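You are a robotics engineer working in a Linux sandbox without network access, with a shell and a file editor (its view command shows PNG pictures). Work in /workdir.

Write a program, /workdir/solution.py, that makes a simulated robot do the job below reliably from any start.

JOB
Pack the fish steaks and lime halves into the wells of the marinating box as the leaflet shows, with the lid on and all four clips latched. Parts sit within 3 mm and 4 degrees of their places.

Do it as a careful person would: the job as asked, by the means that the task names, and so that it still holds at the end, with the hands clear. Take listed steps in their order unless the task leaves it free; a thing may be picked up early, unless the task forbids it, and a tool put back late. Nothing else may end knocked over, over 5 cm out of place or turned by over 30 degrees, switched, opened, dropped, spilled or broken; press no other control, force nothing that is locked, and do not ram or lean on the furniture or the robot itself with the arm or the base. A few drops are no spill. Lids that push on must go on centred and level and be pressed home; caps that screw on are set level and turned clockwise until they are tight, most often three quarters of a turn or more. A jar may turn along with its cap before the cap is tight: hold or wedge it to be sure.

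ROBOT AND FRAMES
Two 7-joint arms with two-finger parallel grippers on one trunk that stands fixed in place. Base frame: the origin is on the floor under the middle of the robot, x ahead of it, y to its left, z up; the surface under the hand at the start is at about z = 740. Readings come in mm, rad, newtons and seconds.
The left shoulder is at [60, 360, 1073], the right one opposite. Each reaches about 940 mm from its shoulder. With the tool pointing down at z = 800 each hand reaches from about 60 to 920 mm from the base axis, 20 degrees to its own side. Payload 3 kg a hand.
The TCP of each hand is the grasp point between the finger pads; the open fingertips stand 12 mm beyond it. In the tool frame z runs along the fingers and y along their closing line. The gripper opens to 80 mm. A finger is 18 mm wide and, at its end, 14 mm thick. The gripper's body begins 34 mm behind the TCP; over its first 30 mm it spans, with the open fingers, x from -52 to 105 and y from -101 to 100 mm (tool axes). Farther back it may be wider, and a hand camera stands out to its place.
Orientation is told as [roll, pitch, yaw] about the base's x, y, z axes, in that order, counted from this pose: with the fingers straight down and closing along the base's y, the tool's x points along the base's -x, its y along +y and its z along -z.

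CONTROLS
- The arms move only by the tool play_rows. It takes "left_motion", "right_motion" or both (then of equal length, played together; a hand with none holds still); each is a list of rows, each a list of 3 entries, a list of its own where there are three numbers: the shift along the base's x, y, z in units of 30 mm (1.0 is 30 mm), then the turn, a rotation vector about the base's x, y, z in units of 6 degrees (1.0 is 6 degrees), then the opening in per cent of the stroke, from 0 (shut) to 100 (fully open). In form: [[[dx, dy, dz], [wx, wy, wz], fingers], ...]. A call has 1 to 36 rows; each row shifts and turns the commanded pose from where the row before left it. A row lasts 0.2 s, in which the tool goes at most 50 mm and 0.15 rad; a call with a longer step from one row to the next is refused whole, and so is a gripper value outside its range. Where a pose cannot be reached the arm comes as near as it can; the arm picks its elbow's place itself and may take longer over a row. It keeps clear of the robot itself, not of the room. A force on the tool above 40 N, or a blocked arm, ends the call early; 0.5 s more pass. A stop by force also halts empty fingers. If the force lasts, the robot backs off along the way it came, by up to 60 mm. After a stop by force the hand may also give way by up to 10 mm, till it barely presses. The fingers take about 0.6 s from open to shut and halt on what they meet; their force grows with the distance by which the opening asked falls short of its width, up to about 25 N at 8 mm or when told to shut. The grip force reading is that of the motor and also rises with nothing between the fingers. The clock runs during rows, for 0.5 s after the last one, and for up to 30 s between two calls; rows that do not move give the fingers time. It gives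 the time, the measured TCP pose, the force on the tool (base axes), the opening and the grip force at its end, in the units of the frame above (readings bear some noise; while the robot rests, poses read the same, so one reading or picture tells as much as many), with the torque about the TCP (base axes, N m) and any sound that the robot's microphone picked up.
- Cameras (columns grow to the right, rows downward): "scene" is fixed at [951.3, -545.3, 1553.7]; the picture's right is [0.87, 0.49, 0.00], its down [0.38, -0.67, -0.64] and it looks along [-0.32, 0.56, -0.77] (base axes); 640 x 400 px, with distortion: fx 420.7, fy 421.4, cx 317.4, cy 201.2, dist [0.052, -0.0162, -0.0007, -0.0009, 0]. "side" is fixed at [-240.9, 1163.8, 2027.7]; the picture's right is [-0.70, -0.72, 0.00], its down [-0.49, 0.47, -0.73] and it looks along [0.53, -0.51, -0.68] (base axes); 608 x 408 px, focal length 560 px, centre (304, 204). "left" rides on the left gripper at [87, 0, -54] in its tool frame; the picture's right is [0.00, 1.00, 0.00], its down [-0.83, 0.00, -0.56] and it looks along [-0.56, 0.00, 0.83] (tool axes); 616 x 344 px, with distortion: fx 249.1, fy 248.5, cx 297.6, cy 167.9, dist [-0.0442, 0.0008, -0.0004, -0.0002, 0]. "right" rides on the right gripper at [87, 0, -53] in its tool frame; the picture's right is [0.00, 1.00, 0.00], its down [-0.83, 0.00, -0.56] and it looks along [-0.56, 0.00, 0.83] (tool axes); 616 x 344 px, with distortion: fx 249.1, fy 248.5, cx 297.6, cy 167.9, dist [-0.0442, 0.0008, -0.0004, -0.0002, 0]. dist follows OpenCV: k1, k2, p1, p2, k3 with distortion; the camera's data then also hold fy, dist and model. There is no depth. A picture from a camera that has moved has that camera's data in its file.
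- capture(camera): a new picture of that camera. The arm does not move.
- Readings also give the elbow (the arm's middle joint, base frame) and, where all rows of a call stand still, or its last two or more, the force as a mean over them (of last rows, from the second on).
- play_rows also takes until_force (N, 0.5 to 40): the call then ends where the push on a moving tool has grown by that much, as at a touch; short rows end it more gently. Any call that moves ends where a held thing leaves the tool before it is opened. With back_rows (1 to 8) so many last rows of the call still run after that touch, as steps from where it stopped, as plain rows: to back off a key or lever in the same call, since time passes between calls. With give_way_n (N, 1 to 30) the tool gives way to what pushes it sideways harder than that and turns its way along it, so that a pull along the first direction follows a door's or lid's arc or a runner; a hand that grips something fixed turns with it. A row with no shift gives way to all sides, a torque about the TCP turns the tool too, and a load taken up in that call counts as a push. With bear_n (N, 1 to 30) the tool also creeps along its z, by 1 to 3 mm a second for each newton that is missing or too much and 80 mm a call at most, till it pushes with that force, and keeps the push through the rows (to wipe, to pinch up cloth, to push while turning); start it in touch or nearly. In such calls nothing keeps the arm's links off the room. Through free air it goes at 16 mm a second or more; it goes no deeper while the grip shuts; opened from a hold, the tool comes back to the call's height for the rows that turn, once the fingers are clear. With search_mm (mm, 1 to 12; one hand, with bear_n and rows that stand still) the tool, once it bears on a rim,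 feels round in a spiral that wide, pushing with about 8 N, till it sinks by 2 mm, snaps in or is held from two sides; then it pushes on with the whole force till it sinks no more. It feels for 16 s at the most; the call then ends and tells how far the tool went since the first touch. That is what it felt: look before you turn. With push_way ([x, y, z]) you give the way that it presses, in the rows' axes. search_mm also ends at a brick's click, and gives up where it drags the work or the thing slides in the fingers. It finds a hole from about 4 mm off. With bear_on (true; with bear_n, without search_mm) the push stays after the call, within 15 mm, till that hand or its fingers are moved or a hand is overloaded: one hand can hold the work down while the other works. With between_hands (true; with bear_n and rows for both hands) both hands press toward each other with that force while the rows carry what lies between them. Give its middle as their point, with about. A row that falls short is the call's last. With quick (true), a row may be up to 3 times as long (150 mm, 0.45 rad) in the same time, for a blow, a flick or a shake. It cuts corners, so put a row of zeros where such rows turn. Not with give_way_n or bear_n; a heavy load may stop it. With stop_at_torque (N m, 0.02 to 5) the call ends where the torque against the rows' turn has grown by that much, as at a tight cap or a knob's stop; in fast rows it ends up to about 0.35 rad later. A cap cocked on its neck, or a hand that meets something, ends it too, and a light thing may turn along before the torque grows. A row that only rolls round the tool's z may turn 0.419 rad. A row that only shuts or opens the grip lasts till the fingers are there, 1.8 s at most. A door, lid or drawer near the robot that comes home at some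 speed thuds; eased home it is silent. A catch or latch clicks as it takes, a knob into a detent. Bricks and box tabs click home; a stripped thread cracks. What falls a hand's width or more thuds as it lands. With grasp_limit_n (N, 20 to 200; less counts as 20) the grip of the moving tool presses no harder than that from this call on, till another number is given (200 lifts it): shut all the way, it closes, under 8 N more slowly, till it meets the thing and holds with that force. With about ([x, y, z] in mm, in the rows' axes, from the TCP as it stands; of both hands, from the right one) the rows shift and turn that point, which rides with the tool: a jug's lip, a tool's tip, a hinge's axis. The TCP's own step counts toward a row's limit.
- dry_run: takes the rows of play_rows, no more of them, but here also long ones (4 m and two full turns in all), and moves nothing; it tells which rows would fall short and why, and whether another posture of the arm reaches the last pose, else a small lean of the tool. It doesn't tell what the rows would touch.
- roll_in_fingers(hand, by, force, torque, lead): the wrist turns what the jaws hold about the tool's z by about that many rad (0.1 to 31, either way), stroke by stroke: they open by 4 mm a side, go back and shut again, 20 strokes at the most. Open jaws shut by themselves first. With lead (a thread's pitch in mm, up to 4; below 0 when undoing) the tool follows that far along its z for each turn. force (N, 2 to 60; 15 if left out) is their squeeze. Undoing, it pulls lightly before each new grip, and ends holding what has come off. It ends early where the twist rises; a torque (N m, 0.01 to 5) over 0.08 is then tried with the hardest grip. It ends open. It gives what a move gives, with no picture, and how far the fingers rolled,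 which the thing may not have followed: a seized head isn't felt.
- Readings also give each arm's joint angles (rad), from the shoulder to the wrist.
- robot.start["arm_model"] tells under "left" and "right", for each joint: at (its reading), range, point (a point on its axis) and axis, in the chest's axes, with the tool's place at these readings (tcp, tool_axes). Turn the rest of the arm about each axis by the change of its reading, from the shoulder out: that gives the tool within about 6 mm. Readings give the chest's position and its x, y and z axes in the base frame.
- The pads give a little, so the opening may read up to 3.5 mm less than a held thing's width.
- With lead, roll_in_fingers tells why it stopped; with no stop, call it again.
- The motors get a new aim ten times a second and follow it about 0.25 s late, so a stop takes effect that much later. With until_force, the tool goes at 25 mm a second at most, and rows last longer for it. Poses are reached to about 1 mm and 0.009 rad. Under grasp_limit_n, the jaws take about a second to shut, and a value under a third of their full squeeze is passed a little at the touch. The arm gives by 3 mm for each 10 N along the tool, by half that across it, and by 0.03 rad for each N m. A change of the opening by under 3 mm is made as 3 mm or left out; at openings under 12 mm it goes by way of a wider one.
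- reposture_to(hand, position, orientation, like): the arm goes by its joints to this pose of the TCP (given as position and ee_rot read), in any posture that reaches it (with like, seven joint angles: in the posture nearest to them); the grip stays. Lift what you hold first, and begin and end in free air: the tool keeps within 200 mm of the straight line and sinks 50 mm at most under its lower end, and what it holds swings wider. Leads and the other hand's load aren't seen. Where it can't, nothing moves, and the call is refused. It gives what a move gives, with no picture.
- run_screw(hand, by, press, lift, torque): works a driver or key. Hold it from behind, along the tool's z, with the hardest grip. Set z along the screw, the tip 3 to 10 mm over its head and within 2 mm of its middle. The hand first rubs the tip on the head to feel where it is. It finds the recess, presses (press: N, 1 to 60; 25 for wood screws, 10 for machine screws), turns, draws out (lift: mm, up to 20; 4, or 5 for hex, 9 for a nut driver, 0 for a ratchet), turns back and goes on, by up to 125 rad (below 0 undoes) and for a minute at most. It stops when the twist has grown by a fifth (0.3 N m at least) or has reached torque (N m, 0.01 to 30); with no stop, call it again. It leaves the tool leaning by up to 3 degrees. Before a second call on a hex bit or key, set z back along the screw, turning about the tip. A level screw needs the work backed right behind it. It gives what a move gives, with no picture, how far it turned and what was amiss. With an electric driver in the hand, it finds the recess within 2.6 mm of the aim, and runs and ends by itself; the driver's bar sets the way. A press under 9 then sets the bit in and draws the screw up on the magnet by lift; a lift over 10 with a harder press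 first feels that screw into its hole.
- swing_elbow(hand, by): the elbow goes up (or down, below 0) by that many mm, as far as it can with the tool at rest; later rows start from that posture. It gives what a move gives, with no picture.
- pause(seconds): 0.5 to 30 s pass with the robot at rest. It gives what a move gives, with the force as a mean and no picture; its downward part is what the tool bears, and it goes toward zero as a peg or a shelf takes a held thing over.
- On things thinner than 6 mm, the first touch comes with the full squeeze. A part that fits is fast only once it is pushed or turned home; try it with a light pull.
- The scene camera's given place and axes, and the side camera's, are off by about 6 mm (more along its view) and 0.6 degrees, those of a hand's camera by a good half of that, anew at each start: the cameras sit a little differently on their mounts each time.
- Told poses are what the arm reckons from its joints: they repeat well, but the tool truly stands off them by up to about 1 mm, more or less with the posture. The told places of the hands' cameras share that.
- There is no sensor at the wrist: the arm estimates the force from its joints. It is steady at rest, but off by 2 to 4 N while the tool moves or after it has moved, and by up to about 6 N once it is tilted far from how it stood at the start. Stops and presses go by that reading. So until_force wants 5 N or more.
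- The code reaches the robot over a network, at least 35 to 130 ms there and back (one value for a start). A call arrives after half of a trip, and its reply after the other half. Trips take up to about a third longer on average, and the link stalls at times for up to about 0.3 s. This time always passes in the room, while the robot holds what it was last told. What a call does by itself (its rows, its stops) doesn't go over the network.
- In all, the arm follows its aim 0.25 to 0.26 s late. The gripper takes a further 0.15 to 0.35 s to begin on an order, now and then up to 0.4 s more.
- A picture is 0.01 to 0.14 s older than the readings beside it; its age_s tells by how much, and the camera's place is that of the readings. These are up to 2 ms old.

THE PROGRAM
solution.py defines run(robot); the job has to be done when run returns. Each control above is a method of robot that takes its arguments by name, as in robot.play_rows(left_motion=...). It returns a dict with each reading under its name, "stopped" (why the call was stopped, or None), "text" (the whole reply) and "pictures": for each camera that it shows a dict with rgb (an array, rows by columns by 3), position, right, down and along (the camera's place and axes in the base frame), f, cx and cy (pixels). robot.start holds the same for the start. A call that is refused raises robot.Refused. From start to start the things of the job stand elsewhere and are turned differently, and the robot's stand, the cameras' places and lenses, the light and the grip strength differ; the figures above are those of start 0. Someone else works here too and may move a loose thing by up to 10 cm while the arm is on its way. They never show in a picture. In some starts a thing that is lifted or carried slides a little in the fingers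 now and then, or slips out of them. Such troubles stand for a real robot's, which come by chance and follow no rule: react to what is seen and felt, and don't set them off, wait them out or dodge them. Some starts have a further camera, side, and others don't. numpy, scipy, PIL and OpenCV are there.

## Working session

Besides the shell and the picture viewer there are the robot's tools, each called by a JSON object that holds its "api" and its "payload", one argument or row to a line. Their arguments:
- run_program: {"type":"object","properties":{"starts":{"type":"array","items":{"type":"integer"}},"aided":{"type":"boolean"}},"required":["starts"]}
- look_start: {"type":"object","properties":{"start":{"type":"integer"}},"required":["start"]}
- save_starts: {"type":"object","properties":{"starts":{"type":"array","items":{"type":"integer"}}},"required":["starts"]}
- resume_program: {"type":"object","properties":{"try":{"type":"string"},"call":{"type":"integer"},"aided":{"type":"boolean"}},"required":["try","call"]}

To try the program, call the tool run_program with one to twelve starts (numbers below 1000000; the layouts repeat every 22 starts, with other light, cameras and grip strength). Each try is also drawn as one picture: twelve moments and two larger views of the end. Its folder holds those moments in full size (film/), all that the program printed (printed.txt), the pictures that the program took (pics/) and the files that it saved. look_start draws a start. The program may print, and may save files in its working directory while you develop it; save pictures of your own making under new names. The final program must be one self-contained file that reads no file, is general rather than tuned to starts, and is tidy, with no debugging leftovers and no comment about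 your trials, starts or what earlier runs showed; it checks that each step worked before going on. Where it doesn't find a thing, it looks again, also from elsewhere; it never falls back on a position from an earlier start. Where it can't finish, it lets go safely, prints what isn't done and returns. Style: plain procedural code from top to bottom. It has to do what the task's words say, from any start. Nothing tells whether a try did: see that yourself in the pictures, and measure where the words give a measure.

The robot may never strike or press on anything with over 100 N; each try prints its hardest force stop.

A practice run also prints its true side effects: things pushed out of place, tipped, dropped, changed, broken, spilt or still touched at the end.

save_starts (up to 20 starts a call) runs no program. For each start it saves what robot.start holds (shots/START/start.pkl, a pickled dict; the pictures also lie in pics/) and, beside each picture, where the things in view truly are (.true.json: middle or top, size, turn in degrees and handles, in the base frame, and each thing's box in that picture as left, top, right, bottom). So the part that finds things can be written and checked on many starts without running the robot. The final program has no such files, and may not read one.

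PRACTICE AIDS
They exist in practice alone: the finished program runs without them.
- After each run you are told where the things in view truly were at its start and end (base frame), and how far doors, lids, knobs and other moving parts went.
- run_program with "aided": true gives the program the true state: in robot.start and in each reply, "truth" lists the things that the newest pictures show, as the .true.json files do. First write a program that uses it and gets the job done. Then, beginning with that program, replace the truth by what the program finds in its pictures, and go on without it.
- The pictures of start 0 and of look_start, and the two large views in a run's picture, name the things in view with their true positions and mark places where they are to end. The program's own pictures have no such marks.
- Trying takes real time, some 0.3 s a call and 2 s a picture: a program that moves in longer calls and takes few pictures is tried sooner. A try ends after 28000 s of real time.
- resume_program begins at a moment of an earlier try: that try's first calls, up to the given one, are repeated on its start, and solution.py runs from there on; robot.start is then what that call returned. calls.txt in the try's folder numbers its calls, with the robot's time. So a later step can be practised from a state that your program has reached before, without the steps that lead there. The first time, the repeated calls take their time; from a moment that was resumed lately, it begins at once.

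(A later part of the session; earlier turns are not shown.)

```bash
cd /workdir && cp -r src src_bak49 && wc -l src/*.py && cat src/e_job.py
```

```text
  154 src/a_geometry.py
  385 src/b_vision.py
  229 src/c_motion.py
  174 src/d_seeing.py
  611 src/e_job.py
 1553 total
# ---------------------------------------------------------------- picking up and putting down

GRIPS = {  # the TCP's height over the underside, the width, and the room left beside it on the way down
    "steak": (19.5, 47.6, 12), "lime": (19.5, 35.6, 12), "deck": (22.0, 18.0, 16), "lid": (26.0, 28.0, 16)}
PLAIN = [(0, 0, 0, 0)]  # skew, pitch and roll of the hand on a thing, and how much higher it stays
SKEWS = (0, 12, -12, 24, -24, 36, -36, 75, -75, 90)  # at those in between, a steak squirts out
PITCHED = list(itertools.product(SKEWS, range(-20, 46, 5), [0], [0]))
SHALLOW = [(skew, pitch, *rest) for skew in SKEWS for pitch in range(-20, 41, 10)
           for rest in ((5, 2.5), (-5, 2.5), (0, 3), (0, 5))]
STEEP = [(skew, 48, 0, -2) for skew in range(-90, 90, 15)]
WAYS_TO_GRASP = [(hand, slants) for slants in (PLAIN, PITCHED, SHALLOW) for hand in ("left", "right")]


def width_across(thing, pose):
    """A thing's width along the closing line of a hand at pose."""
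    width = GRIPS[thing["kind"]][1]
    return np.hypot(*unit(pose[3] - thing["pose"][3]) * (width, 74 if thing["kind"] == "steak" else width))


def opening_for(thing, pose):
    return min(width_across(thing, pose) + GRIPS[thing["kind"]][2], 80)


def plan_grasp(hand, thing, slants, margin=3.0, but=()):
    """A pose at which the hand can grasp a thing, or None."""
    options = []
    for (skew, pitch, roll, higher), turn in itertools.product(slants, (0, 180)):
        round_and_plain = thing["kind"] != "steak" and slants is PLAIN
        for side in skew + turn + np.arange(0, 180, 15 if round_and_plain else 180):
            tilt = lean(side, pitch) + lean(side + 90, roll)
            grasp = compose(thing["pose"], make_pose(0, 0, GRIPS[thing["kind"]][0] + higher, side, tilt))
            opening = opening_for(thing, grasp)
            options.append((opening + abs(pitch) / 3 + abs(roll) + 3 * higher,
                            [raised(grasp, by) for by in (0, 15, 30)], opening))
    chosen = choose(hand, options, [thing, *but], margin)
    return chosen and chosen[0]


def squeeze():
    """Shut the fingers: firmly on the deck and the lid, and on food just enough for a steady hold."""
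    hand, asked = STATE["held"]["hand"], STATE["held"]["width"] - 3.4
    if STATE["held"]["kind"] in PLATES:
        return fingers(hand, 0)
    for _ in range(7):
        fingers(hand, asked)
        spare = reading(hand, "opening") - asked
        if spare > 1.3 and reading(hand, "finger_force") < 17 and not STATE["reply"]["stopped"]:
            return
        fingers(hand, min(asked + 9, 80))
        asked += np.clip(1.5 * (spare - 2), -2.5, 1.5)


def confirm(hand, thing):
    """Look down on a loose thing and fit its pose. Gives the view, or None if the thing is not there."""
    view = look_down_on(hand, thing["pose"], 260 if thing["kind"] in PLATES else 195)
    if any(t is thing for t in find(thing["kind"], [view], thing["pose"], 130)) and refine(thing, [view]):
        return view
    thing["lost"] = True
    return None


def line_up(hand, thing, slants):
    """Measure a thing from above and from close by. Gives the pose to grasp it, or None if it has moved."""
    above = confirm(hand, thing)
    grasp = above and plan_grasp(hand, thing, slants, margin=2)
    if grasp is None:
        return None
    if thing["kind"] == "lime":
        thing["pose"][3] = grasp[3]
    travel(hand, raised(grasp, 26), opening_for(thing, grasp))
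    close, seen = look(hand), dict(thing)
    if not refine(seen, [close], LEVEL) or abs(seen["pose"] - thing["pose"]).max() > 6:
        thing["lost"] = True
        return None
    hold = compose(inverse(thing["pose"]), grasp)
    refine(thing, [above, close], LEVEL)
    if thing["kind"] in FACES:
        thing["face"] = marks_of(above, thing["kind"], thing["pose"])
    return compose(thing["pose"], hold)


def pick(hand, thing, grasp):
    """Grasp a thing and lift it, level, to where it clears everything."""
    kind = thing["kind"]
    over = raised(compose(grasp, make_pose(0, 0, 12)), 12)
    travel(hand, over, opening_for(thing, grasp))
    trim(hand, over)
    play(hand, [grasp], 4, until_force=7)
    if hand_pose(hand)[2] > grasp[2] + 4:
        thing["lost"] = True
        raise Trouble(f"the fingers met something on the way to the {kind}")
    forget([thing])
    STATE["held"] = held = dict(thing, hand=hand, width=width_across(thing, grasp) - 1, origin=thing["pose"])
    squeeze()
    held["grip"] = compose(inverse(hand_pose(hand)), thing["pose"])
    check_hold()
    if kind in FACES:
        held["marks"] = marks_of(look(hand), kind, thing["pose"])
    level = compose(make_pose(*thing["pose"][:4]), inverse(held["grip"]))
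    move(hand, [raised(grasp, 8), raised(level, max(cruise_height() - level[2], 12))], 15)
    check_hold()


def still_held():
    held = STATE["held"]
    return reading(held["hand"], "finger_force") > 2 and reading(held["hand"], "opening") > held["width"] - 7


def check_hold():
    if not still_held():
        raise Trouble(f"the {STATE['held']['kind']} slipped out of the fingers")


def gap_around(thing, points):
    return cdist(points[:, :2], top_points(thing)[:, :2]).min()


def better_places(thing, ways, turns):
    """The thing at free places on the table where it can be grasped in one of these ways, the nearest first."""
    grid = np.mgrid[200:960:20.0, -340:800:20.0].reshape(2, -1).T
    on_table = [place for place in grid if cv2.pointPolygonTest(STATE["table"], place, True) > 40]
    points = obstacles([thing])
    for place in sorted(on_table, key=lambda place: apart(place, thing["pose"])):
        for (hand, slants), turn in itertools.product(ways, turns):
            there = dict(thing, pose=make_pose(*place, thing["pose"][2], thing["pose"][3] + turn))
            if (in_reach(hand, make_pose(*place, TABLE + 20, YAW_MIDDLE[hand]), 15)
                    and not in_box(there["pose"]) and gap_around(there, points) > 20
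                    and plan_grasp(hand, there, slants, 12 if slants is PLAIN else 3.5, [thing]) is not None):
                yield there


def put_aside(slants=PLAIN):
    """Put the held thing down on the table where the left hand can grasp it, or else where it lay."""
    held = STATE["held"]
    hand, kind, hold = held["hand"], held["kind"], inverse(held["grip"])
    opening = min(held["width"] + GRIPS[kind][2], 80)
    below = compose(STATE["aim"][hand], held["grip"])
    lying = {"kind": kind, "pose": make_pose(*below[:2], TABLE, below[3]), "packed": False}
    places = (there for there in better_places(lying, [("left", slants)], (0, 30, -30, 60, -60, 90, -90))
              if choose(hand, [(0, [compose(there["pose"], hold)], opening)]))
    thing = next(places, dict(lying, pose=held["origin"]))
    goal = turned_into_range(hand, compose(thing["pose"], hold))
    travel(hand, raised(goal, 27))
    trim(hand, raised(goal, 27))
    check_hold()
    play(hand, [goal], 4, until_force=7)
    THINGS.append(thing)
    release(hand, opening)


def release(hand, opening):
    fingers(hand, opening)
    STATE["held"] = None
    rise(hand)


def slide(hand, path, opening, pace):
    """Rest the fingertips on a thing's top at the start of a path, and take it along that path."""
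    travel(hand, raised(path[0], 60), opening)
    trim(hand, raised(path[0], 12))
    if play(hand, [raised(path[0], -14)], 0.8, until_force=5):
        raise Trouble("the fingertips felt nothing to slide")
    depth = hand_pose(hand)[2] - path[0][2] - 2.8
    play(hand, [raised(pose, depth) for pose in steps_along(path, pace, 3)], pace, rest=2, until_force=16)
    rise(hand, 10)


def drag_path(hand, thing, touch, shift):
    """Poses at which the shut fingertips take a point of a thing along by shift, or None."""
    shifts = np.linspace(0, make_pose(*shift, 0), 8)
    options = [(slant, shifts + raised(make_pose(*touch, turn, lean(toward, slant)), 13 + slant / 10), 0)
               for toward in (bearing(STATE["shoulder"][hand] - touch), bearing(shift))
               for slant in range(0, 46, 5) for turn in range(0, 360, 20)]
    return choose(hand, options, [thing], 2)


def way_is_free(thing, goal):
    points = obstacles([thing])
    gaps = [gap_around(dict(thing, pose=step), points) for step in steps_along([thing["pose"], goal], 15, 90)]
    return min(gaps) >= min(gaps[0], 10)


def slide_free(thing, seats):
    """Slide a thing that no hand can grasp to a place where one can or, inside the box, to one of these seats."""
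    if not (thing.get("askew") or confirm(nearer_hand(thing["pose"]), thing)):
        return
    pose = thing["pose"]
    if in_box(pose):
        hand, goals = "left", sorted(map(place_of, seats), key=lambda goal: apart(goal, pose))
    else:
        hand = min(PARKED, key=lambda hand: apart(STATE["shoulder"][hand], pose))
        goals = (there["pose"] for there in better_places(thing, WAYS_TO_GRASP[2:4], [0])
                 if way_is_free(thing, there["pose"]))
    way = unit(bearing(STATE["shoulder"][hand] - pose[:3]) - pose[3])
    near_edge = (*way / max(abs(way) / (108, 74)), 9)
    touch = to_world(pose, near_edge if thing["kind"] in PLATES else (0, 0, FACES[thing["kind"]][2]))
    for goal in goals:
        path = drag_path(hand, thing, touch, (goal - pose)[:2])
        if path:
            thing.update(pose=(pose + goal) / 2, lost=True)
            return slide(hand, path, 0, 5)
    thing["lost"] = True
    raise Trouble(f"the {thing['kind']} lies out of reach")


def topple(steak):
    """Draw the top of a steak that stands on edge away from the box's wall, so that it falls flat."""
    pose, points, rim = steak["pose"], top_points(steak), top_points(the("box"))
    middle, normal = to_world(pose, (0, 0, 9)), frame(pose)[:3, 2]
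    shifts = [40 * unit(bearing(normal) + turn) for turn in (0, 180)]
    shift = max(shifts, key=lambda shift: min(apart(middle[:2] + shift / 4, point) for point in rim
                                              if point[2] > TABLE + RIM - 1))
    steak["lost"] = True
    for share in (0.12, 0.2, 0.3):
        path = drag_path("left", steak, points[points[:, 2].argmax()] - 8 * normal + (*share * shift, -5), shift)
        if path:
            return slide("left", path, 0, 4)
    raise Trouble("a steak stands on edge out of reach")


def turn_over(lime):
    """Tip a lime half that lies on its cut face past its rim, so that it rolls onto its back."""
    grasp = plan_grasp("left", lime, STEEP)
    if grasp is None:
        raise Trouble("the lime half cannot be turned over")
    pick("left", lime, grasp)
    STATE["held"]["grip"] = inverse(make_pose(0, 0, 39, 0, lean(0, -35)))
    put_aside()


def loose(kind):
    """The loose things of a kind in the order in which to take them, after looking for any that are lost."""
    for thing in [t for t in things_of(kind) if t.get("lost")]:
        if len(things_of(kind)) > COUNT[kind]:
            forget([thing])
        else:
            search(thing)
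    if not things_of(kind, packed=False):
        survey()
    things = sorted(things_of(kind, packed=False), key=lambda t: apart(t["pose"], STATE["shoulder"]["left"]))
    if not things:
        raise Trouble(f"no loose {kind} is to be seen")
    return [t for t in things if t.get("askew")] or things


# ---------------------------------------------------------------- packing

def place_of(seat):
    """The pose at which a seat's part belongs. Parts on the deck split the deck's play in the box."""
    holders = [the("box")["pose"]]
    if seat["kind"] in FACES:
        holders += [raised(deck["pose"], -DECK_SEAT) for deck in things_of("deck", packed=True)]
    return compose(np.mean(holders, 0), seat["pose"])


def part_at(seat, packed=None):
    """The part that is known to lie in a seat, or None."""
    within = {"steak": (26, 26, 11), "lime": (9, 9, 9)}.get(seat["kind"], (9, 9, 3.3))
    for thing in things_of(seat["kind"], packed):
        if not thing.get("lost") and (abs(thing["pose"] - place_of(seat))[:3] < within).all():
            return thing
    return None


def fetch(seats):
    """Get a part for one of these free seats into the left hand, by way of a better place where need be.

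    Ends with an empty hand where a part has fallen into one of the seats by itself.
    """
    kind = seats[0]["kind"]
    for _ in range(8):
        things = loose(kind)
        if any(part_at(seat) for seat in seats):
            return
        if kind == "steak" and slope_of(things[0]["pose"]) > 55:
            topple(things[0])
            continue
        ways = [(hand, thing, slants) for hand, slants in WAYS_TO_GRASP for thing in things]
        way = next((way for way in ways if plan_grasp(*way) is not None), None)
        if way is None:
            slide_free(things[0], seats)
            continue
        hand, thing, slants = way
        direct = hand == "left" and (slants is PLAIN or kind == "lid") and not thing.get("askew")
        if direct and kind in PLATES:
            measure_box()
        grasp = plan_grasp(*way) if thing.get("askew") else line_up(*way)
        if grasp is not None:
            pick(hand, thing, grasp)
            if direct:
                return
            put_aside(STEEP if thing.get("upturned") else PLAIN)
            if thing.get("upturned"):
                turn_over(THINGS[-1])
    raise Trouble(f"no {kind} could be picked up")


def setting_pose(seat, posture):
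    """The hand's pose at which the held part stands in that posture in its seat."""
    return turned_into_range("left", compose(compose(place_of(seat), posture), inverse(STATE["held"]["grip"])))


def plan_setting(seat):
    """How to set the held part in: with the hand leaning off the wall, and rather with the camera over the box."""
    wall = np.sign(seat["pose"][1] * seat["lean"])
    middle = 0, 0.5 * wall, 26 * np.sin(np.radians(seat["lean"]))  # a leaning part settles away from the wall
    postures = [make_pose(*middle, turn, lean(-90 * wall, seat["lean"])) for turn in (0, 180)]
    poses = [setting_pose(seat, posture) for posture in postures]
    options = [(0 if in_box(compose(pose, make_pose(-87, 0, 0))) else 8, [pose], 60) for pose in poses]
    chosen = choose("left", options, box_parts())
    if chosen is None:
        raise Trouble(f"the place of the {seat['kind']} is out of reach")
    return postures[0 if np.allclose(chosen[0], poses[0]) else 1]


def check_grip():
    """Measure how the held part sits in the fingers, and give the view."""
    check_hold()
    held, view = STATE["held"], look("left")
    held["pose"] = compose(view["hand_pose"], held["grip"])
    known = "marks" in held and match_marks(held, held["marks"], view, LEVEL)
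    if not known and not refine(held, [view], FREE if held["kind"] in PLATES else LEVEL):
        raise Trouble(f"the {held['kind']} sits askew in the fingers")
    held["grip"] = compose(inverse(view["hand_pose"]), held["pose"])
    return view


def hover_over(seat, height):
    """Bring the held part to that height over its seat, and give the hand's pose for setting it in."""
    posture = plan_setting(seat)
    goal = setting_pose(seat, posture)
    travel("left", raised(goal, cruise_height() - goal[2]))
    view = check_grip()
    if seat["kind"] in FACES and not check_box(view):
        raise Trouble("the box is no longer where it was")
    goal = setting_pose(seat, posture)
    trim("left", raised(goal, cruise_height() - goal[2]))
    move("left", [raised(goal, height)], 5, until_force=8)
    check_grip()
    goal = setting_pose(seat, posture)
    trim("left", raised(goal, height))
    return goal


def leave_in(seat, room):
    THINGS.append({"kind": seat["kind"], "pose": place_of(seat), "packed": False, "face": STATE["held"].get("face")})
    release("left", reading("left", "opening") + room)


def set_in_food(seat):
    goal = hover_over(seat, 10)
    if play("left", [goal], 2, until_force=7):
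        trim("left", goal)
    leave_in(seat, 7.5)


def set_in_plate(seat):
    """Lower the deck or the lid into the box and press it home. If the rim tips it, aim toward its low side."""
    aimed, depth = dict(seat), RIM - seat["pose"][2]
    for _ in range(5):
        goal = hover_over(aimed, depth + 7)
        play("left", [raised(goal, depth - 6)], 2, rest=2)
        check_grip()
        tilt = STATE["held"]["pose"][4:]
        if slope_of(STATE["held"]["pose"]) < 1.2:
            play("left", [raised(goal, -2)], 3, until_force=8)
            check_hold()
            play("left", [raised(STATE["aim"]["left"], -seat["press"])], 1, rest=3)
            if hand_pose("left")[2] < goal[2] + 2.5:
                play("left", [raised(STATE["aim"]["left"], seat["press"])])
                return leave_in(seat, 14)
        rise("left", 8)
        aimed["pose"] = aimed["pose"] + make_pose(*1.5 * unit(bearing(tilt) - 90 - the("box")["pose"][3]), 0)
    raise Trouble(f"the {seat['kind']} does not go into the box")


def inspect(part, seat):
    """Measure a part from above. Tells whether it lies in its seat or close to it."""
    kind = part["kind"]
    view = look_down_on("left", place_of(seat), 230 if kind in PLATES else 195 - seat["pose"][2])
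    if kind in FACES and not check_box(view):
        raise Trouble("the box is no longer where it was")
    (score, pose), = spot(kind, [view], place_of(seat), 12 + apart(part["pose"], place_of(seat)))
    part["pose"] = same_way_round(pose, place_of(seat))
    if score < 0.4 or not refine(part, [view], FREE if kind in PLATES else LYING):
        return False
    if kind == "steak" and part.get("face") and not match_marks(part, part["face"], view, LYING):
        part["pose"][3] += 180
        match_marks(part, part["face"], view, LYING)
    return True


def nudge(part, place):
    """Slide a piece of food to the middle of its well, or the deck by its knob to the middle of the box."""
    opening, turns = (36, (90, -90)) if part["kind"] == "steak" else (0, range(0, 360, 30))
    start = same_way_round(part["pose"], place) if opening else make_pose(*part["pose"][:3], place[3])
    top = DECK_KNOB if part["kind"] == "deck" else FACES[part["kind"]][2]
    options = []
    for turn, slant in itertools.product(turns, range(-30, 31, 5)):
        touch = compose(make_pose(0, 0, top + abs(slant) / 7, turn, lean(turn, slant)), make_pose(0, 0, 13))
        options.append((abs(slant), [compose(pose, touch) for pose in (start, place)], opening))
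    path = choose("left", options, [part, *box_parts()])
    if path is None:
        raise Trouble(f"the {part['kind']} cannot be reached in its place")
    slide("left", path, opening, 0.6)


def settle(seat):
    """See that the part in a seat sits right, and nudge it till it does."""
    part = part_at(seat)
    for nudges in range(6):
        if not inspect(part, seat):
            break
        x, y, z, yaw, *tilt = compose(inverse(place_of(seat)), same_way_round(part["pose"], place_of(seat)))
        if part["kind"] in PLATES and (np.hypot(x, y) > 4 or z > 3.5 or np.hypot(*tilt) > 1.5):
            break
        centred = part["kind"] == "lid" or np.hypot(x, y) < 1.1 + (nudges + part["packed"]) / 5
        if centred and (part["kind"] != "steak" or abs(yaw) < 2.2 + nudges / 4):
            return part.update(packed=True, pose=compose(place_of(seat), make_pose(x, y, 0, yaw)))
        nudge(part, place_of(seat))
    part.update(packed=False, lost=True)
    raise Trouble(f"the {part['kind']} does not sit in its place")


def pack(seats):
    """Fill the seats of one layer, and see at the end that all its parts still sit right."""
    set_in = set_in_plate if seats[0]["kind"] in PLATES else set_in_food
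    if set_in is set_in_food:
        draw_near([seat["pose"][:3] for seat in seats], 795)
    while free := [seat for seat in seats if not part_at(seat, packed=True)]:
        fetch(free)
        if STATE["held"]:
            set_in(free[0])
        settle(next(seat for seat in free if part_at(seat)))
    for seat in seats:
        settle(seat)


# ---------------------------------------------------------------- the clips

CLIP_CORNERS = [(41, -9.5), (41, 2.5), (35, 13.2)]  # along and out from the hinge


def clip_angle(clip):
    """How far a clip stands open, by how far its blue reaches out from the box as seen from above."""
    box = the("box")["pose"]
    view = look_down_on("left", to_world(box, clip_point(clip, 0, RIM - HINGE_HEIGHT)), 150)
    outs = np.arange(0, 60, 0.5)
    lines = to_world(box, [[clip_point(clip, 0, 35, out, across) for out in outs] for across in (-7, 0, 7)])
    blue = colour_map([view], "blue", lines).mean(0) > 0.5
    if not blue.any():
        raise Trouble("the clip is not to be seen")
    angles = np.arange(CLIP_OPEN + 1)
    corners = np.array([[clip_point(clip, angle, *corner) for corner in CLIP_CORNERS] for angle in angles])
    eye = to_local(box, camera_of(view)[0])
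    shadows = eye + (corners - eye) * (eye[2] - HINGE_HEIGHT - 35) / (eye[2] - corners[..., 2:])
    reaches = (shadows[..., :2] @ unit(clip[0])).max(1) - clip[1]
    return CLIP_OPEN if outs[blue].max() > reaches[-1] - 3 else angles[np.argmax(reaches > outs[blue].max())]


def clip_path(clip, points, opening):
    """Hand poses through points in the box's frame, leaning as little as the arm's reach allows."""
    box = the("box")["pose"]
    points = to_world(box, points)
    toward = bearing(STATE["shoulder"]["left"] - points[0])
    options = [(slant, [make_pose(*point, box[3] + clip[0] + turn, lean(toward, slant)) for point in points], opening)
               for turn in (0, 180) for slant in range(0, 41, 4)]
    path = choose("left", options, [the("box")]) or choose("left", options, [the("box")], margin=-2)
    if path is None:
        raise Trouble("the clip is out of reach")
    return path


def pull_clip(clip, points, opening):
    """Pinch a clip by its sides and lead it through points in the box's frame."""
    path = clip_path(clip, np.add(points, (0, 0, 3)), 46)
    travel("left", raised(path[0], 35), 46)
    trim("left", raised(path[0], 25))
    move("left", path[:1], 5, until_force=8)
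    fingers("left", opening)
    play("left", path[1:], 4, until_force=25)
    release("left", 46)


def draw_near(points, reach):
    """Measure the box and, if one of these points in it is beyond reach, draw it nearer by an open clip."""
    def away(point):
        return apart(to_world(the("box")["pose"], point), STATE["shoulder"]["left"])

    measure_box()
    clip = min(CLIPS, key=lambda clip: away((*unit(clip[0]), 0)))
    excess, tip = max(map(away, points)) - reach, clip_point(clip, CLIP_OPEN, 34)
    if excess > 0 and STATE["clips"][clip] == CLIP_OPEN:
        pull_clip(clip, [tip, tip + (*min(1.4 * excess + 10, 44) * unit(clip[0]), 0)], 0)
        measure_box()


def push_clip(clip, angle):
    """Push a raised clip home with the shut fingers, rising as it does."""
    juts = np.dot(CLIP_CORNERS, unit(90 - angle)).max()
    before, home = clip_path(clip, [clip_point(clip, 0, 50 - out / 2, out) for out in (juts + 16, 24)], 0)
    travel("left", raised(before, 30), 0)
    trim("left", raised(before, 30))
    move("left", [before], 5, until_force=8)
    play("left", [home], 2, rest=2)
    play("left", [before], 8)
    rise("left")


def latch(clips):
    """Raise and push each clip till it is seen to be shut."""
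    draw_near([clip_point(clip, CLIP_OPEN, 34) for clip in clips], 833)
    for clip in clips:
        for attempts in itertools.count():
            measure_box()
            angle = STATE["clips"][clip] = clip_angle(clip)
            if angle < 7:
                break
            if attempts == 4:
                raise Trouble("a clip does not latch")
            if angle > 35:
                pull_clip(clip, [clip_point(clip, a, 36) for a in np.linspace(angle, 20, 8)], CLIP_WIDTH - 3)
            else:
                push_clip(clip, angle)


# ---------------------------------------------------------------- the job

def leaflet_steps():
    def seats(kind, places, height, yaw=0, lean=0, press=0):
        return [{"kind": kind, "pose": make_pose(*place, height, yaw), "lean": lean, "press": press}
                for place in places]

    return [("the lower steaks", pack, seats("steak", WELLS, BOX_FLOOR, lean=8)),
            ("the deck", pack, seats("deck", [(0, 0)], DECK_SEAT, press=1)),
            ("the lime halves", pack, seats("lime", LIME_WELLS, DECK_FLOOR, yaw=90)),
            ("the upper steaks", pack, seats("steak", WELLS, DECK_FLOOR, lean=5)),
            ("the lid", pack, seats("lid", [(0, 0)], LID_SEAT, press=6)),
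            ("the clips", latch, CLIPS)]


def begin(robot):
    start = robot.start
    chest, axes = np.array(start["chest position"]), np.array(start["chest axes"])
    THINGS.clear()
    STATE.update(robot=robot, reply=start, held=None, beyond=[], surveys=itertools.count(), gain={}, camera={},
                 mount={hand: np.zeros(6) for hand in PARKED}, opening=dict.fromkeys(PARKED, 80),
                 shoulder={hand: chest + start["arm_model"][hand]["point"][0] @ axes for hand in PARKED},
                 clips=dict.fromkeys(CLIPS, CLIP_OPEN))
    STATE["aim"] = {hand: hand_pose(hand) for hand in PARKED}


def get_bearings():
    """Find all things and calibrate both hand cameras."""
    for _ in range(4):
        survey()
        if all(len(things_of(kind)) == count for kind, count in COUNT.items()):
            break
    if not things_of("box") or not things_of("steak"):
        raise Trouble("the box or the steaks are not to be seen")
    THINGS.extend([dict(lime, kind="dish") for lime in things_of("lime")])
    STATE["table"] = cv2.convexHull(obstacles(things_of("leaflet"))[1:, :2].astype(np.float32))
    for hand, kind, heights in (("right", "steak", (180, 260, 180, 260)), ("left", "box", (330, 190) * 3)):
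        nearest = sorted(things_of(kind), key=lambda t: apart(t["pose"], STATE["shoulder"][hand] + (480, 0, 0)))
        if not any(calibrate(hand, thing, heights) for thing in (nearest * 3)[:3]):
            raise Trouble(f"the {hand} camera could not be calibrated")


def let_go():
    """Put down what a hand still holds, if need be right where it is, and lift the open fingers clear."""
    for _ in range(3):
        if STATE["held"] and still_held():
            with contextlib.suppress(Trouble, STATE["robot"].Refused):
                rise(STATE["held"]["hand"], 10)
                put_aside()
    if held := STATE["held"]:
        aim = STATE["aim"][held["hand"]]
        if still_held():
            play(held["hand"], [raised(aim, TABLE + 20 - aim[2])], 3, until_force=7)
        THINGS.append(dict(held, pose=make_pose(*aim[:2], TABLE), lost=True))
    for hand in PARKED:
        if STATE["aim"][hand][2] < cruise_height() - 2 or (held and held["hand"] == hand):
            release(hand, min(reading(hand, "opening") + 7, 80))


def carry_out(name, work, items):
    """Do a step, and take it up again after each trouble."""
    for _ in range(8 + len(items)):
        try:
            let_go()
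            work(items)
            return print(f"Done: {name}")
        except (Trouble, STATE["robot"].Refused) as trouble:
            print(f"Trouble with {name}: {trouble}")
    raise Trouble(f"too many troubles with {name}")


def run(robot):
    begin(robot)
    steps = leaflet_steps()
    try:
        get_bearings()
        while steps:
            carry_out(*steps[0])
            del steps[0]
    except (Trouble, robot.Refused) as trouble:
        print(f"Giving up: {trouble}. Not done: " + ", ".join(step[0] for step in steps))
    try:
        carry_out("the hands", park, PARKED)
    except Trouble:
        print("Not done: bringing the hands clear")
```

```bash
cd /workdir && cat src/c_motion.py src/d_seeing.py
```

```text
# ---------------------------------------------------------------- moving

YAW_MIDDLE = {"left": -47.0, "right": 47.0}  # of the wrist's range, counted from the arm's bearing
PARKED = {"left": make_pose(540, 690, 990), "right": make_pose(560, -640, 990)}
HAND_PARTS = [(-22, 22, 102, 34), (-33, 33, 102, 58), (22, 53, 16, 43), (-117, -22, 16, 46),
              (-92, 92, 92, 110)]  # from x, to x, half width and underside
HAND_CORNERS = [(x, y, under) for *ends, half, under in HAND_PARTS for x in ends for y in (-half, half)]


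class Trouble(Exception):
    """A step did not work."""


def reading(hand, name):
    return np.array(STATE["reply"][f"{hand}_{name}"], float)


def twist_of(hand, pose):
    """How far the wrist is turned from the middle of its range."""
    return pose[3] - bearing(pose[:3] - STATE["shoulder"][hand]) - YAW_MIDDLE[hand]


def turned_into_range(hand, pose):
    return pose + make_pose(0, 0, 0, wrap(twist_of(hand, pose)) - twist_of(hand, pose))


def hand_pose(hand):
    roll, pitch, yaw = np.degrees(reading(hand, "ee_rot"))
    matrix = frame(make_pose(*reading(hand, "position"), yaw))
    matrix[:3, :3] = matrix[:3, :3] @ rotation([0, pitch, 0]) @ rotation([roll, 0, 0])
    return turned_into_range(hand, pose_of(matrix))


def steps_along(path, shift, turn):
    """Poses along a path, at most shift mm and turn degrees apart."""
    steps = [path[0]]
    for start, end in zip(path, path[1:]):
        lengths = np.linalg.norm((end - start).reshape(2, 3), axis=1) / (shift, turn)
        steps += list(np.linspace(start, end, int(lengths.max()) + 2)[1:])
    return steps


def rows_of(hand, steps):
    return [[((b - a)[:3] / 30).tolist(), (turn_of(frame(b)[:3, :3] @ frame(a)[:3, :3].T) / 6).tolist(),
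             float(STATE["opening"][hand] / 0.8)] for a, b in zip(steps, steps[1:])]


def play(hand, path, pace=35, rest=1, **options):
    """Move along a path at pace mm a row. Tells whether the hand went through without a stop."""
    rows = rows_of(hand, steps_along([STATE["aim"][hand], *path] + path[-1:] * rest, pace, 8))
    for first in range(0, len(rows), 36):
        reply = STATE["robot"].play_rows(**{hand + "_motion": rows[first:first + 36]}, **options)
        STATE["reply"] = reply
        if reply["stopped"]:
            break
    astray = reply["stopped"] or abs(hand_pose(hand) - path[-1]).max() > 12
    STATE["aim"][hand] = hand_pose(hand) if astray else path[-1]
    return not reply["stopped"]


def move(hand, path, pace=35, **options):
    if not play(hand, path, pace, **options):
        raise Trouble(f"the {hand} hand was stopped on its way: {STATE['reply']['stopped']}")


def fall_short(hand, goal):
    STATE["beyond"].append(turned_into_range(hand, goal))
    raise Trouble(f"the {hand} arm falls short of its aim")


def trim(hand, goal):
    """Go straight to a pose in free air, and take out what the hand still stands off it."""
    goal = turned_into_range(hand, goal)
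    for allowed in (0.5, 0.5, 1, 2.5):
        STATE["aim"][hand] = hand_pose(hand)
        if abs(hand_pose(hand) - goal).max() < allowed:
            return
        move(hand, [goal], 10)
    fall_short(hand, goal)


def fingers(hand, opening):
    STATE["opening"][hand] = opening
    play(hand, [STATE["aim"][hand]], rest=4)


def rise(hand, pace=20):
    aim = STATE["aim"][hand]
    move(hand, [raised(aim, max(cruise_height() - aim[2], 0))], pace)


def cruise_height():
    return TABLE + RIM + (58 if things_of("lid", packed=True) else 38)


def fly(hand, goal):
    """Go to a pose by a clear way. Tells whether the arm gets there."""
    path = route(hand, turned_into_range(hand, goal))
    if path is None:
        raise Trouble(f"the {hand} hand finds no clear way")
    move(hand, path, 30 if STATE["held"] else 45, rest=2)
    return abs(hand_pose(hand) - path[-1]).max() < 12


def untwist(hand):
    """Give an arm its plain posture again, high over the table, if there is a way to it."""
    shoulder = STATE["shoulder"][hand]
    side = np.clip(bearing(STATE["aim"][hand][:3] - shoulder), -30, 30)
    high = make_pose(*shoulder[:2] + 550 * unit(side), TABLE + 220, side + YAW_MIDDLE[hand])
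    fly(hand, high)
    with contextlib.suppress(STATE["robot"].Refused):
        STATE["reply"] = STATE["robot"].reposture_to(
            hand=hand, position=high[:3].tolist(), orientation=np.radians([0, 0, high[3]]).tolist(),
            like=np.radians([-side, 10, 0, 125, 0, 45, YAW_MIDDLE[hand]]).tolist())
    STATE["aim"][hand] = hand_pose(hand)


def travel(hand, goal, opening=None):
    """Go to a pose with the other hand parked, and anew if the shoulder or the wrist has swung round."""
    other = "right" if hand == "left" else "left"
    if apart(STATE["aim"][other], PARKED[other]) > 30 and goal is not PARKED[hand]:
        travel(other, PARKED[other])
        STATE["reply"] = STATE["robot"].swing_elbow(hand=other, by=300)
    if opening is not None:
        STATE["opening"][hand] = opening
    if fly(hand, goal) and (abs(reading(hand, "joint angles")[[2, 4]]) < (1.7, 2.0)).all():
        return
    untwist(hand)
    if not fly(hand, goal):
        fall_short(hand, goal)


def park(hands):
    for hand in hands:
        travel(hand, PARKED[hand], 80)


# ---------------------------------------------------------------- what a hand can get at

def in_reach(hand, pose, spare=0.0):
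    shoulder, up = STATE["shoulder"][hand], frame(pose)[:3, 2]
    flange = pose[:3] + 207 * up - shoulder
    along = flange @ up
    stretch = np.hypot(np.sqrt(flange @ flange - along ** 2) - 88, along)
    twist = pose[3] - bearing(flange) - YAW_MIDDLE[hand]
    return (stretch < 710 - spare and abs(twist) < 148 - spare and abs(pose[1] - shoulder[1]) < 570 - spare
            and all(apart(shoulder + flange, either) > 230 + spare for either in STATE["shoulder"].values()))


def missed_before(pose):
    return any((abs(pose - missed) < (20, 20, 80, 25, 4, 4)).all() for missed in STATE["beyond"])


def nearer_hand(pose):
    return "left" if pose[1] > -60 else "right"


def top_points(thing):
    """Points on the upper side of a thing."""
    kind = thing["kind"]
    if kind == "leaflet":
        points = [[(z / 2, y, z) for y in np.linspace(-215, 215, 22) for z in range(0, 271, 15)],
                  [(200 - z / 4, y, z) for y in (-215, 215) for z in range(0, 271, 15)]]
    elif kind == "box":
        points = [at_height(rectangle(*RIM_HALF + 2, 0, 8)[0], RIM),
                  [clip_point(clip, angle, *point, across) for clip, angle in STATE["clips"].items()
                   for point in ((12, 0), (26, 0), (40, -10), (40, 0), (40, 10)) for across in (-17, -6, 6, 17)]]
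    elif kind in ("deck", "lid"):
        points = [at_height(rectangle(129 - k, 94 - k, 0, 14)[0], 9) for k in (0, 30, 60)] + [[(0, 0, 32)]]
    else:
        a, b, top = {"steak": (38, 24, 18), "lime": (18, 18, 20), "dish": (55, 55, 0)}[kind]
        points = [at_height(oval(a / k, b / k, 24 // k)[0], top) for k in (1, 3)]
    return to_world(thing["pose"], np.vstack(points))


def obstacles(but=()):
    """Points on all things but the given ones."""
    return np.vstack([np.zeros((1, 3))] + [top_points(t) for t in THINGS if not any(t is b for b in but)])


def clearance(pose, opening, points):
    """The least gap between the hand and the points, or between its body and the table."""
    x, y, z = to_local(pose, points).T
    gaps = [np.max([x0 - x, x - x1, abs(y) - half, under - z], 0) for x0, x1, half, under in HAND_PARTS]
    gaps += [np.max([abs(x) - 11, abs(y) - opening / 2 - 14 - (z + 12) / 4, -12 - z], 0)]
    return min(np.min(gaps), to_world(pose, HAND_CORNERS)[:, 2].min() - TABLE - 4)


def flying_clearance(pose, points):
    """The least gap between the points and the open hand or what it holds."""
    held, gap = STATE["held"], clearance(pose, 80, points)
    if held:
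        return min(gap, cdist(top_points(dict(held, pose=compose(pose, held["grip"]))), points).min())
    return gap


def route(hand, goal):
    """Poses that lead up, across and down to the goal, clear of the leaflet and never leaving the reach."""
    aim = STATE["aim"][hand]
    if abs(goal - aim)[[0, 1, 3, 4, 5]].max() < 12:
        return [goal]
    up, over = [raised(pose, max(cruise_height() - pose[2], 0)) for pose in (aim, goal)]
    leaflet = obstacles(but=[t for t in THINGS if t["kind"] != "leaflet"])
    for least, back in itertools.product((35, 20), (0, 50, 100, 160, 230)):
        inward = [pose - make_pose(*back * unit(bearing(pose[:3] - STATE["shoulder"][hand]) / 2), 0)
                  for pose in (up, over)]
        steps = steps_along([up, *inward, over], 20, 6)
        gaps = [flying_clearance(step, leaflet) for step in steps]
        reached = [in_reach(hand, step, -6) for step in steps]
        if min(gaps) >= min(least, gaps[0] - 2, gaps[-1] - 2) and reached[-1] and reached == sorted(reached):
            return [up, *inward, over, goal]
    return None


def choose(hand, options, but=(), margin=4.0):
    """The poses of the cheapest (cost, poses, opening) option at which the hand is in reach and touches nothing."""
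    points, aim = obstacles(but), STATE["aim"][hand]
    ranked = []
    for cost, poses, opening in options:
        poses = [pose + turned_into_range(hand, poses[0]) - poses[0] for pose in poses]
        strain = abs(poses[0][3] - aim[3]) / 60 + (twist_of(hand, poses[0]) / 70) ** 2
        ranked.append((cost + strain, poses, opening))
    for _, poses, opening in sorted(ranked, key=lambda option: option[0]):
        if all(in_reach(hand, pose) and not missed_before(pose) and clearance(pose, opening, points) > margin
               for pose in poses):
            return poses
    return None


# ---------------------------------------------------------------- finding things

COUNT = {"steak": 8, "lime": 2, "deck": 1, "lid": 1, "box": 1, "leaflet": 1}
STANDS_AT = {"steak": TABLE + 1, "lime": TABLE + 4}  # on the board or beside it, in the dish
LEAST_SCORE = {"steak": 0.62, "lime": 0.5, "deck": 0.45, "lid": 0.36, "box": 0.45, "leaflet": 0.4}
WORKPLACE = make_pose(600, 180, TABLE)
LOOKOUTS = {"left": [(400, 540), (680, 580), (680, 240), (400, 170)], "right": [(400, -180), (680, -180)]}
LYING = np.array([9, 9, 0, 9, 0, 0])  # how freely a fit may move each number of a pose
LEVEL = np.array([9, 9, 5, 9, 0, 0])
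FREE = np.array([9, 9, 5, 9, 4, 4])


def look(hand):
    """A view from a hand's camera, whose place is reckoned from that of the hand."""
    picture, pose = STATE["robot"].capture(camera=hand)["pictures"][hand], hand_pose(hand)
    camera = STATE["camera"].setdefault(hand, to_local(pose, picture["position"]))
    return dict(picture, hand=hand, hand_pose=pose, position=to_world(pose, camera), opening=reading(hand, "opening"))


def look_down_on(hand, pose, height, yaw=None):
    """A view from that height over a pose, as straight from above as the arm allows."""
    options = []
    for turn, slant in itertools.product(range(0, 360, 15), (0, 8, 16, 25, 35, 45)):
        side = STATE["aim"][hand][3] + turn
        back = height * np.tan(np.radians(slant)) * unit(side)
        camera = make_pose(*pose[:2] - back, pose[2] + height, side, lean(side, 25 - slant))
        cost = slant / 3 + (0 if yaw is None else abs(wrap(side - yaw)) / 3)
        options.append((cost, [compose(camera, make_pose(87, 0, -54))], 80))
    chosen = choose(hand, options, margin=12)
    if chosen is None:
        raise Trouble("the camera cannot be brought over a thing")
    travel(hand, chosen[0], None if STATE["held"] else 80)
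    return look(hand)


def refine(thing, views, freedom=LYING):
    """Fit a thing's pose to the views, if they show it near there. Tells whether they do."""
    start, best = thing["pose"], 0.35
    for _ in range(4):
        trial = dict(thing, pose=start)
        snap_to_edges(trial, views, freedom)
        (matched, shown), = fit([trial], views, freedom)
        if thing["kind"] == "lime":
            trial["pose"][3] = start[3]
        if matched > best and shown > 0.25:
            thing["pose"], best = trial["pose"], matched
        if best > 0.75:
            break
    return thing["pose"] is not start


def in_box(pose):
    return any((abs(to_local(box["pose"], pose[:3])[:2]) < RIM_HALF).all() for box in things_of("box"))


def find(kind, views, around, radius):
    """Note the unpacked things of a kind that the views show around a place, and give them."""
    wanted = COUNT[kind] - len(things_of(kind, packed=True))
    around = make_pose(*around[:2], STANDS_AT.get(kind, TABLE))
    found = []
    for score, pose in spot(kind, views, around, radius, COUNT[kind] + 2):
        if len(found) == wanted or score < LEAST_SCORE[kind]:
            break
        thing = {"kind": kind, "pose": pose, "packed": False}
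        if kind != "box" and in_box(pose):
            continue
        twins = [t for t in things_of(kind, packed=False) if COUNT[kind] == 1 or apart(t["pose"], pose) < 25]
        if twins:
            thing = twins[0]
            thing["pose"] = same_way_round(pose, thing["pose"])
        else:
            THINGS.append(thing)
        found.append(thing)
    return found


def forget(things):
    THINGS[:] = [t for t in THINGS if not any(t is thing for thing in things)]


def survey():
    """Look over the whole table, each time from other places, and note all loose things anew."""
    views, round_ = [], next(STATE["surveys"])
    for hand in ("right", "left"):
        shift, yaw = 45 * min(round_, 1) * unit(130 * round_), 25 * np.sin(2 * round_)
        for place in LOOKOUTS[hand]:
            travel(hand, make_pose(*place + shift, 1045, yaw, lean(yaw, 16)), 80)
            views.append(look(hand))
        STATE["gain"].setdefault(hand, table_gain([view for view in views if view["hand"] == hand]))
    forget([t for t in THINGS if t["kind"] in GRIPS and not t["packed"]])
    if not things_of("box"):
        find("box", views, WORKPLACE, 640)
    if things_of("box") and not things_of("leaflet"):
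        find("leaflet", views, the("box")["pose"] + make_pose(300, 0, 0), 260)
    for kind in GRIPS:
        find(kind, views, WORKPLACE, 640)


def calibrate(hand, thing, heights):
    """Learn how the camera sits on its mount, from views of a thing from several sides."""
    middle = bearing(thing["pose"][:3] - STATE["shoulder"][hand]) + YAW_MIDDLE[hand]
    views = [look_down_on(hand, thing["pose"], height, middle + turn)
             for height, turn in zip(heights, np.linspace(130, -130, len(heights)))]
    things = find(thing["kind"], views, thing["pose"], 150)
    if things and max(fit(things, views, LYING, (10, 8, 6, 4, 3, 2.5, 2.5), 1))[0] > 0.5:
        return True
    STATE["mount"][hand][:] = 0
    return False


def box_top():
    """What shows of the box from above: the lid or the deck once they are in, else the box itself."""
    return (things_of("box") + things_of("deck", packed=True) + things_of("lid", packed=True))[-1]


def shift_box(before, after):
    """Move the box and all in it as one of its parts has moved."""
    for thing in box_parts():
        thing["pose"] = compose(after, compose(inverse(before), thing["pose"]))


def check_box(view):
    """Bring the box's pose up to date. Tells whether the view shows it near where it was."""
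    seen = dict(box_top())
    if not refine(seen, [view]):
        return False
    shift_box(box_top()["pose"], seen["pose"])
    return True


def measure_box():
    """Find the box anew from above, also where it has been moved."""
    part = (things_of("box") + things_of("lid", packed=True))[-1]
    for height in (280, 340, 400):
        view = look_down_on("left", the("box")["pose"], height)
        (score, pose), = spot(part["kind"], [view], part["pose"], 130)
        if score > LEAST_SCORE[part["kind"]]:
            shift_box(part["pose"], same_way_round(pose, part["pose"]))
            if check_box(view):
                return
    raise Trouble("the box is not to be seen")


def hide(view, things):
    """Blank things out of a view."""
    for thing in things:
        pixels = project(view, np.vstack([top_points(thing), top_points(thing) - (0, 0, 12)]))
        cv2.fillConvexPoly(develop(view)["open"], cv2.convexHull(pixels.astype(np.int32)), 0)


def search(thing):
    """Look from several sides for a thing that has fallen or is gone from its place."""
    kind, hand = thing["kind"], nearer_hand(thing["pose"])
    forget([thing])
    height = 340 if kind in PLATES else 270
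    views = [look_down_on(hand, make_pose(*thing["pose"][:2] + 90 * unit(side), TABLE), height)
             for side in range(0, 360, 90)]
    for view in views:
        hide(view, [t for t in things_of(kind) if not t["packed"] or t["pose"][2] > box_top()["pose"][2]])
    guises = [kind, "upturned lime"] if kind == "lime" else [kind]
    rounds = [(radius, 0.08) for radius in (75, 75, 130, 130, 200)] + [(130, 0.15), (75, 0.2), (130, 0.2)]
    for (radius, leeway), guise in itertools.product(rounds, guises):
        score, pose = spot_fallen(guise, views, thing["pose"], radius)
        if kind == "steak" and frame(pose)[2, 2] < 0:
            pose = compose(pose, make_pose(0, 0, 18, 0, (180, 0)))
        if kind == "lime":
            pose[3] = bearing(pose[4:]) - 90
        found = dict(thing, pose=pose, packed=False, lost=False, upturned=guise != kind)
        if score > LEAST_SCORE[kind] - leeway and (guise != kind or slope_of(pose) > 35 or refine(found, views, FREE)):
            found["askew"] = guise != kind or abs(found["pose"][2] - TABLE - 1) > 3.5 or slope_of(found["pose"]) > 7
            return THINGS.append(found)
    survey()
```

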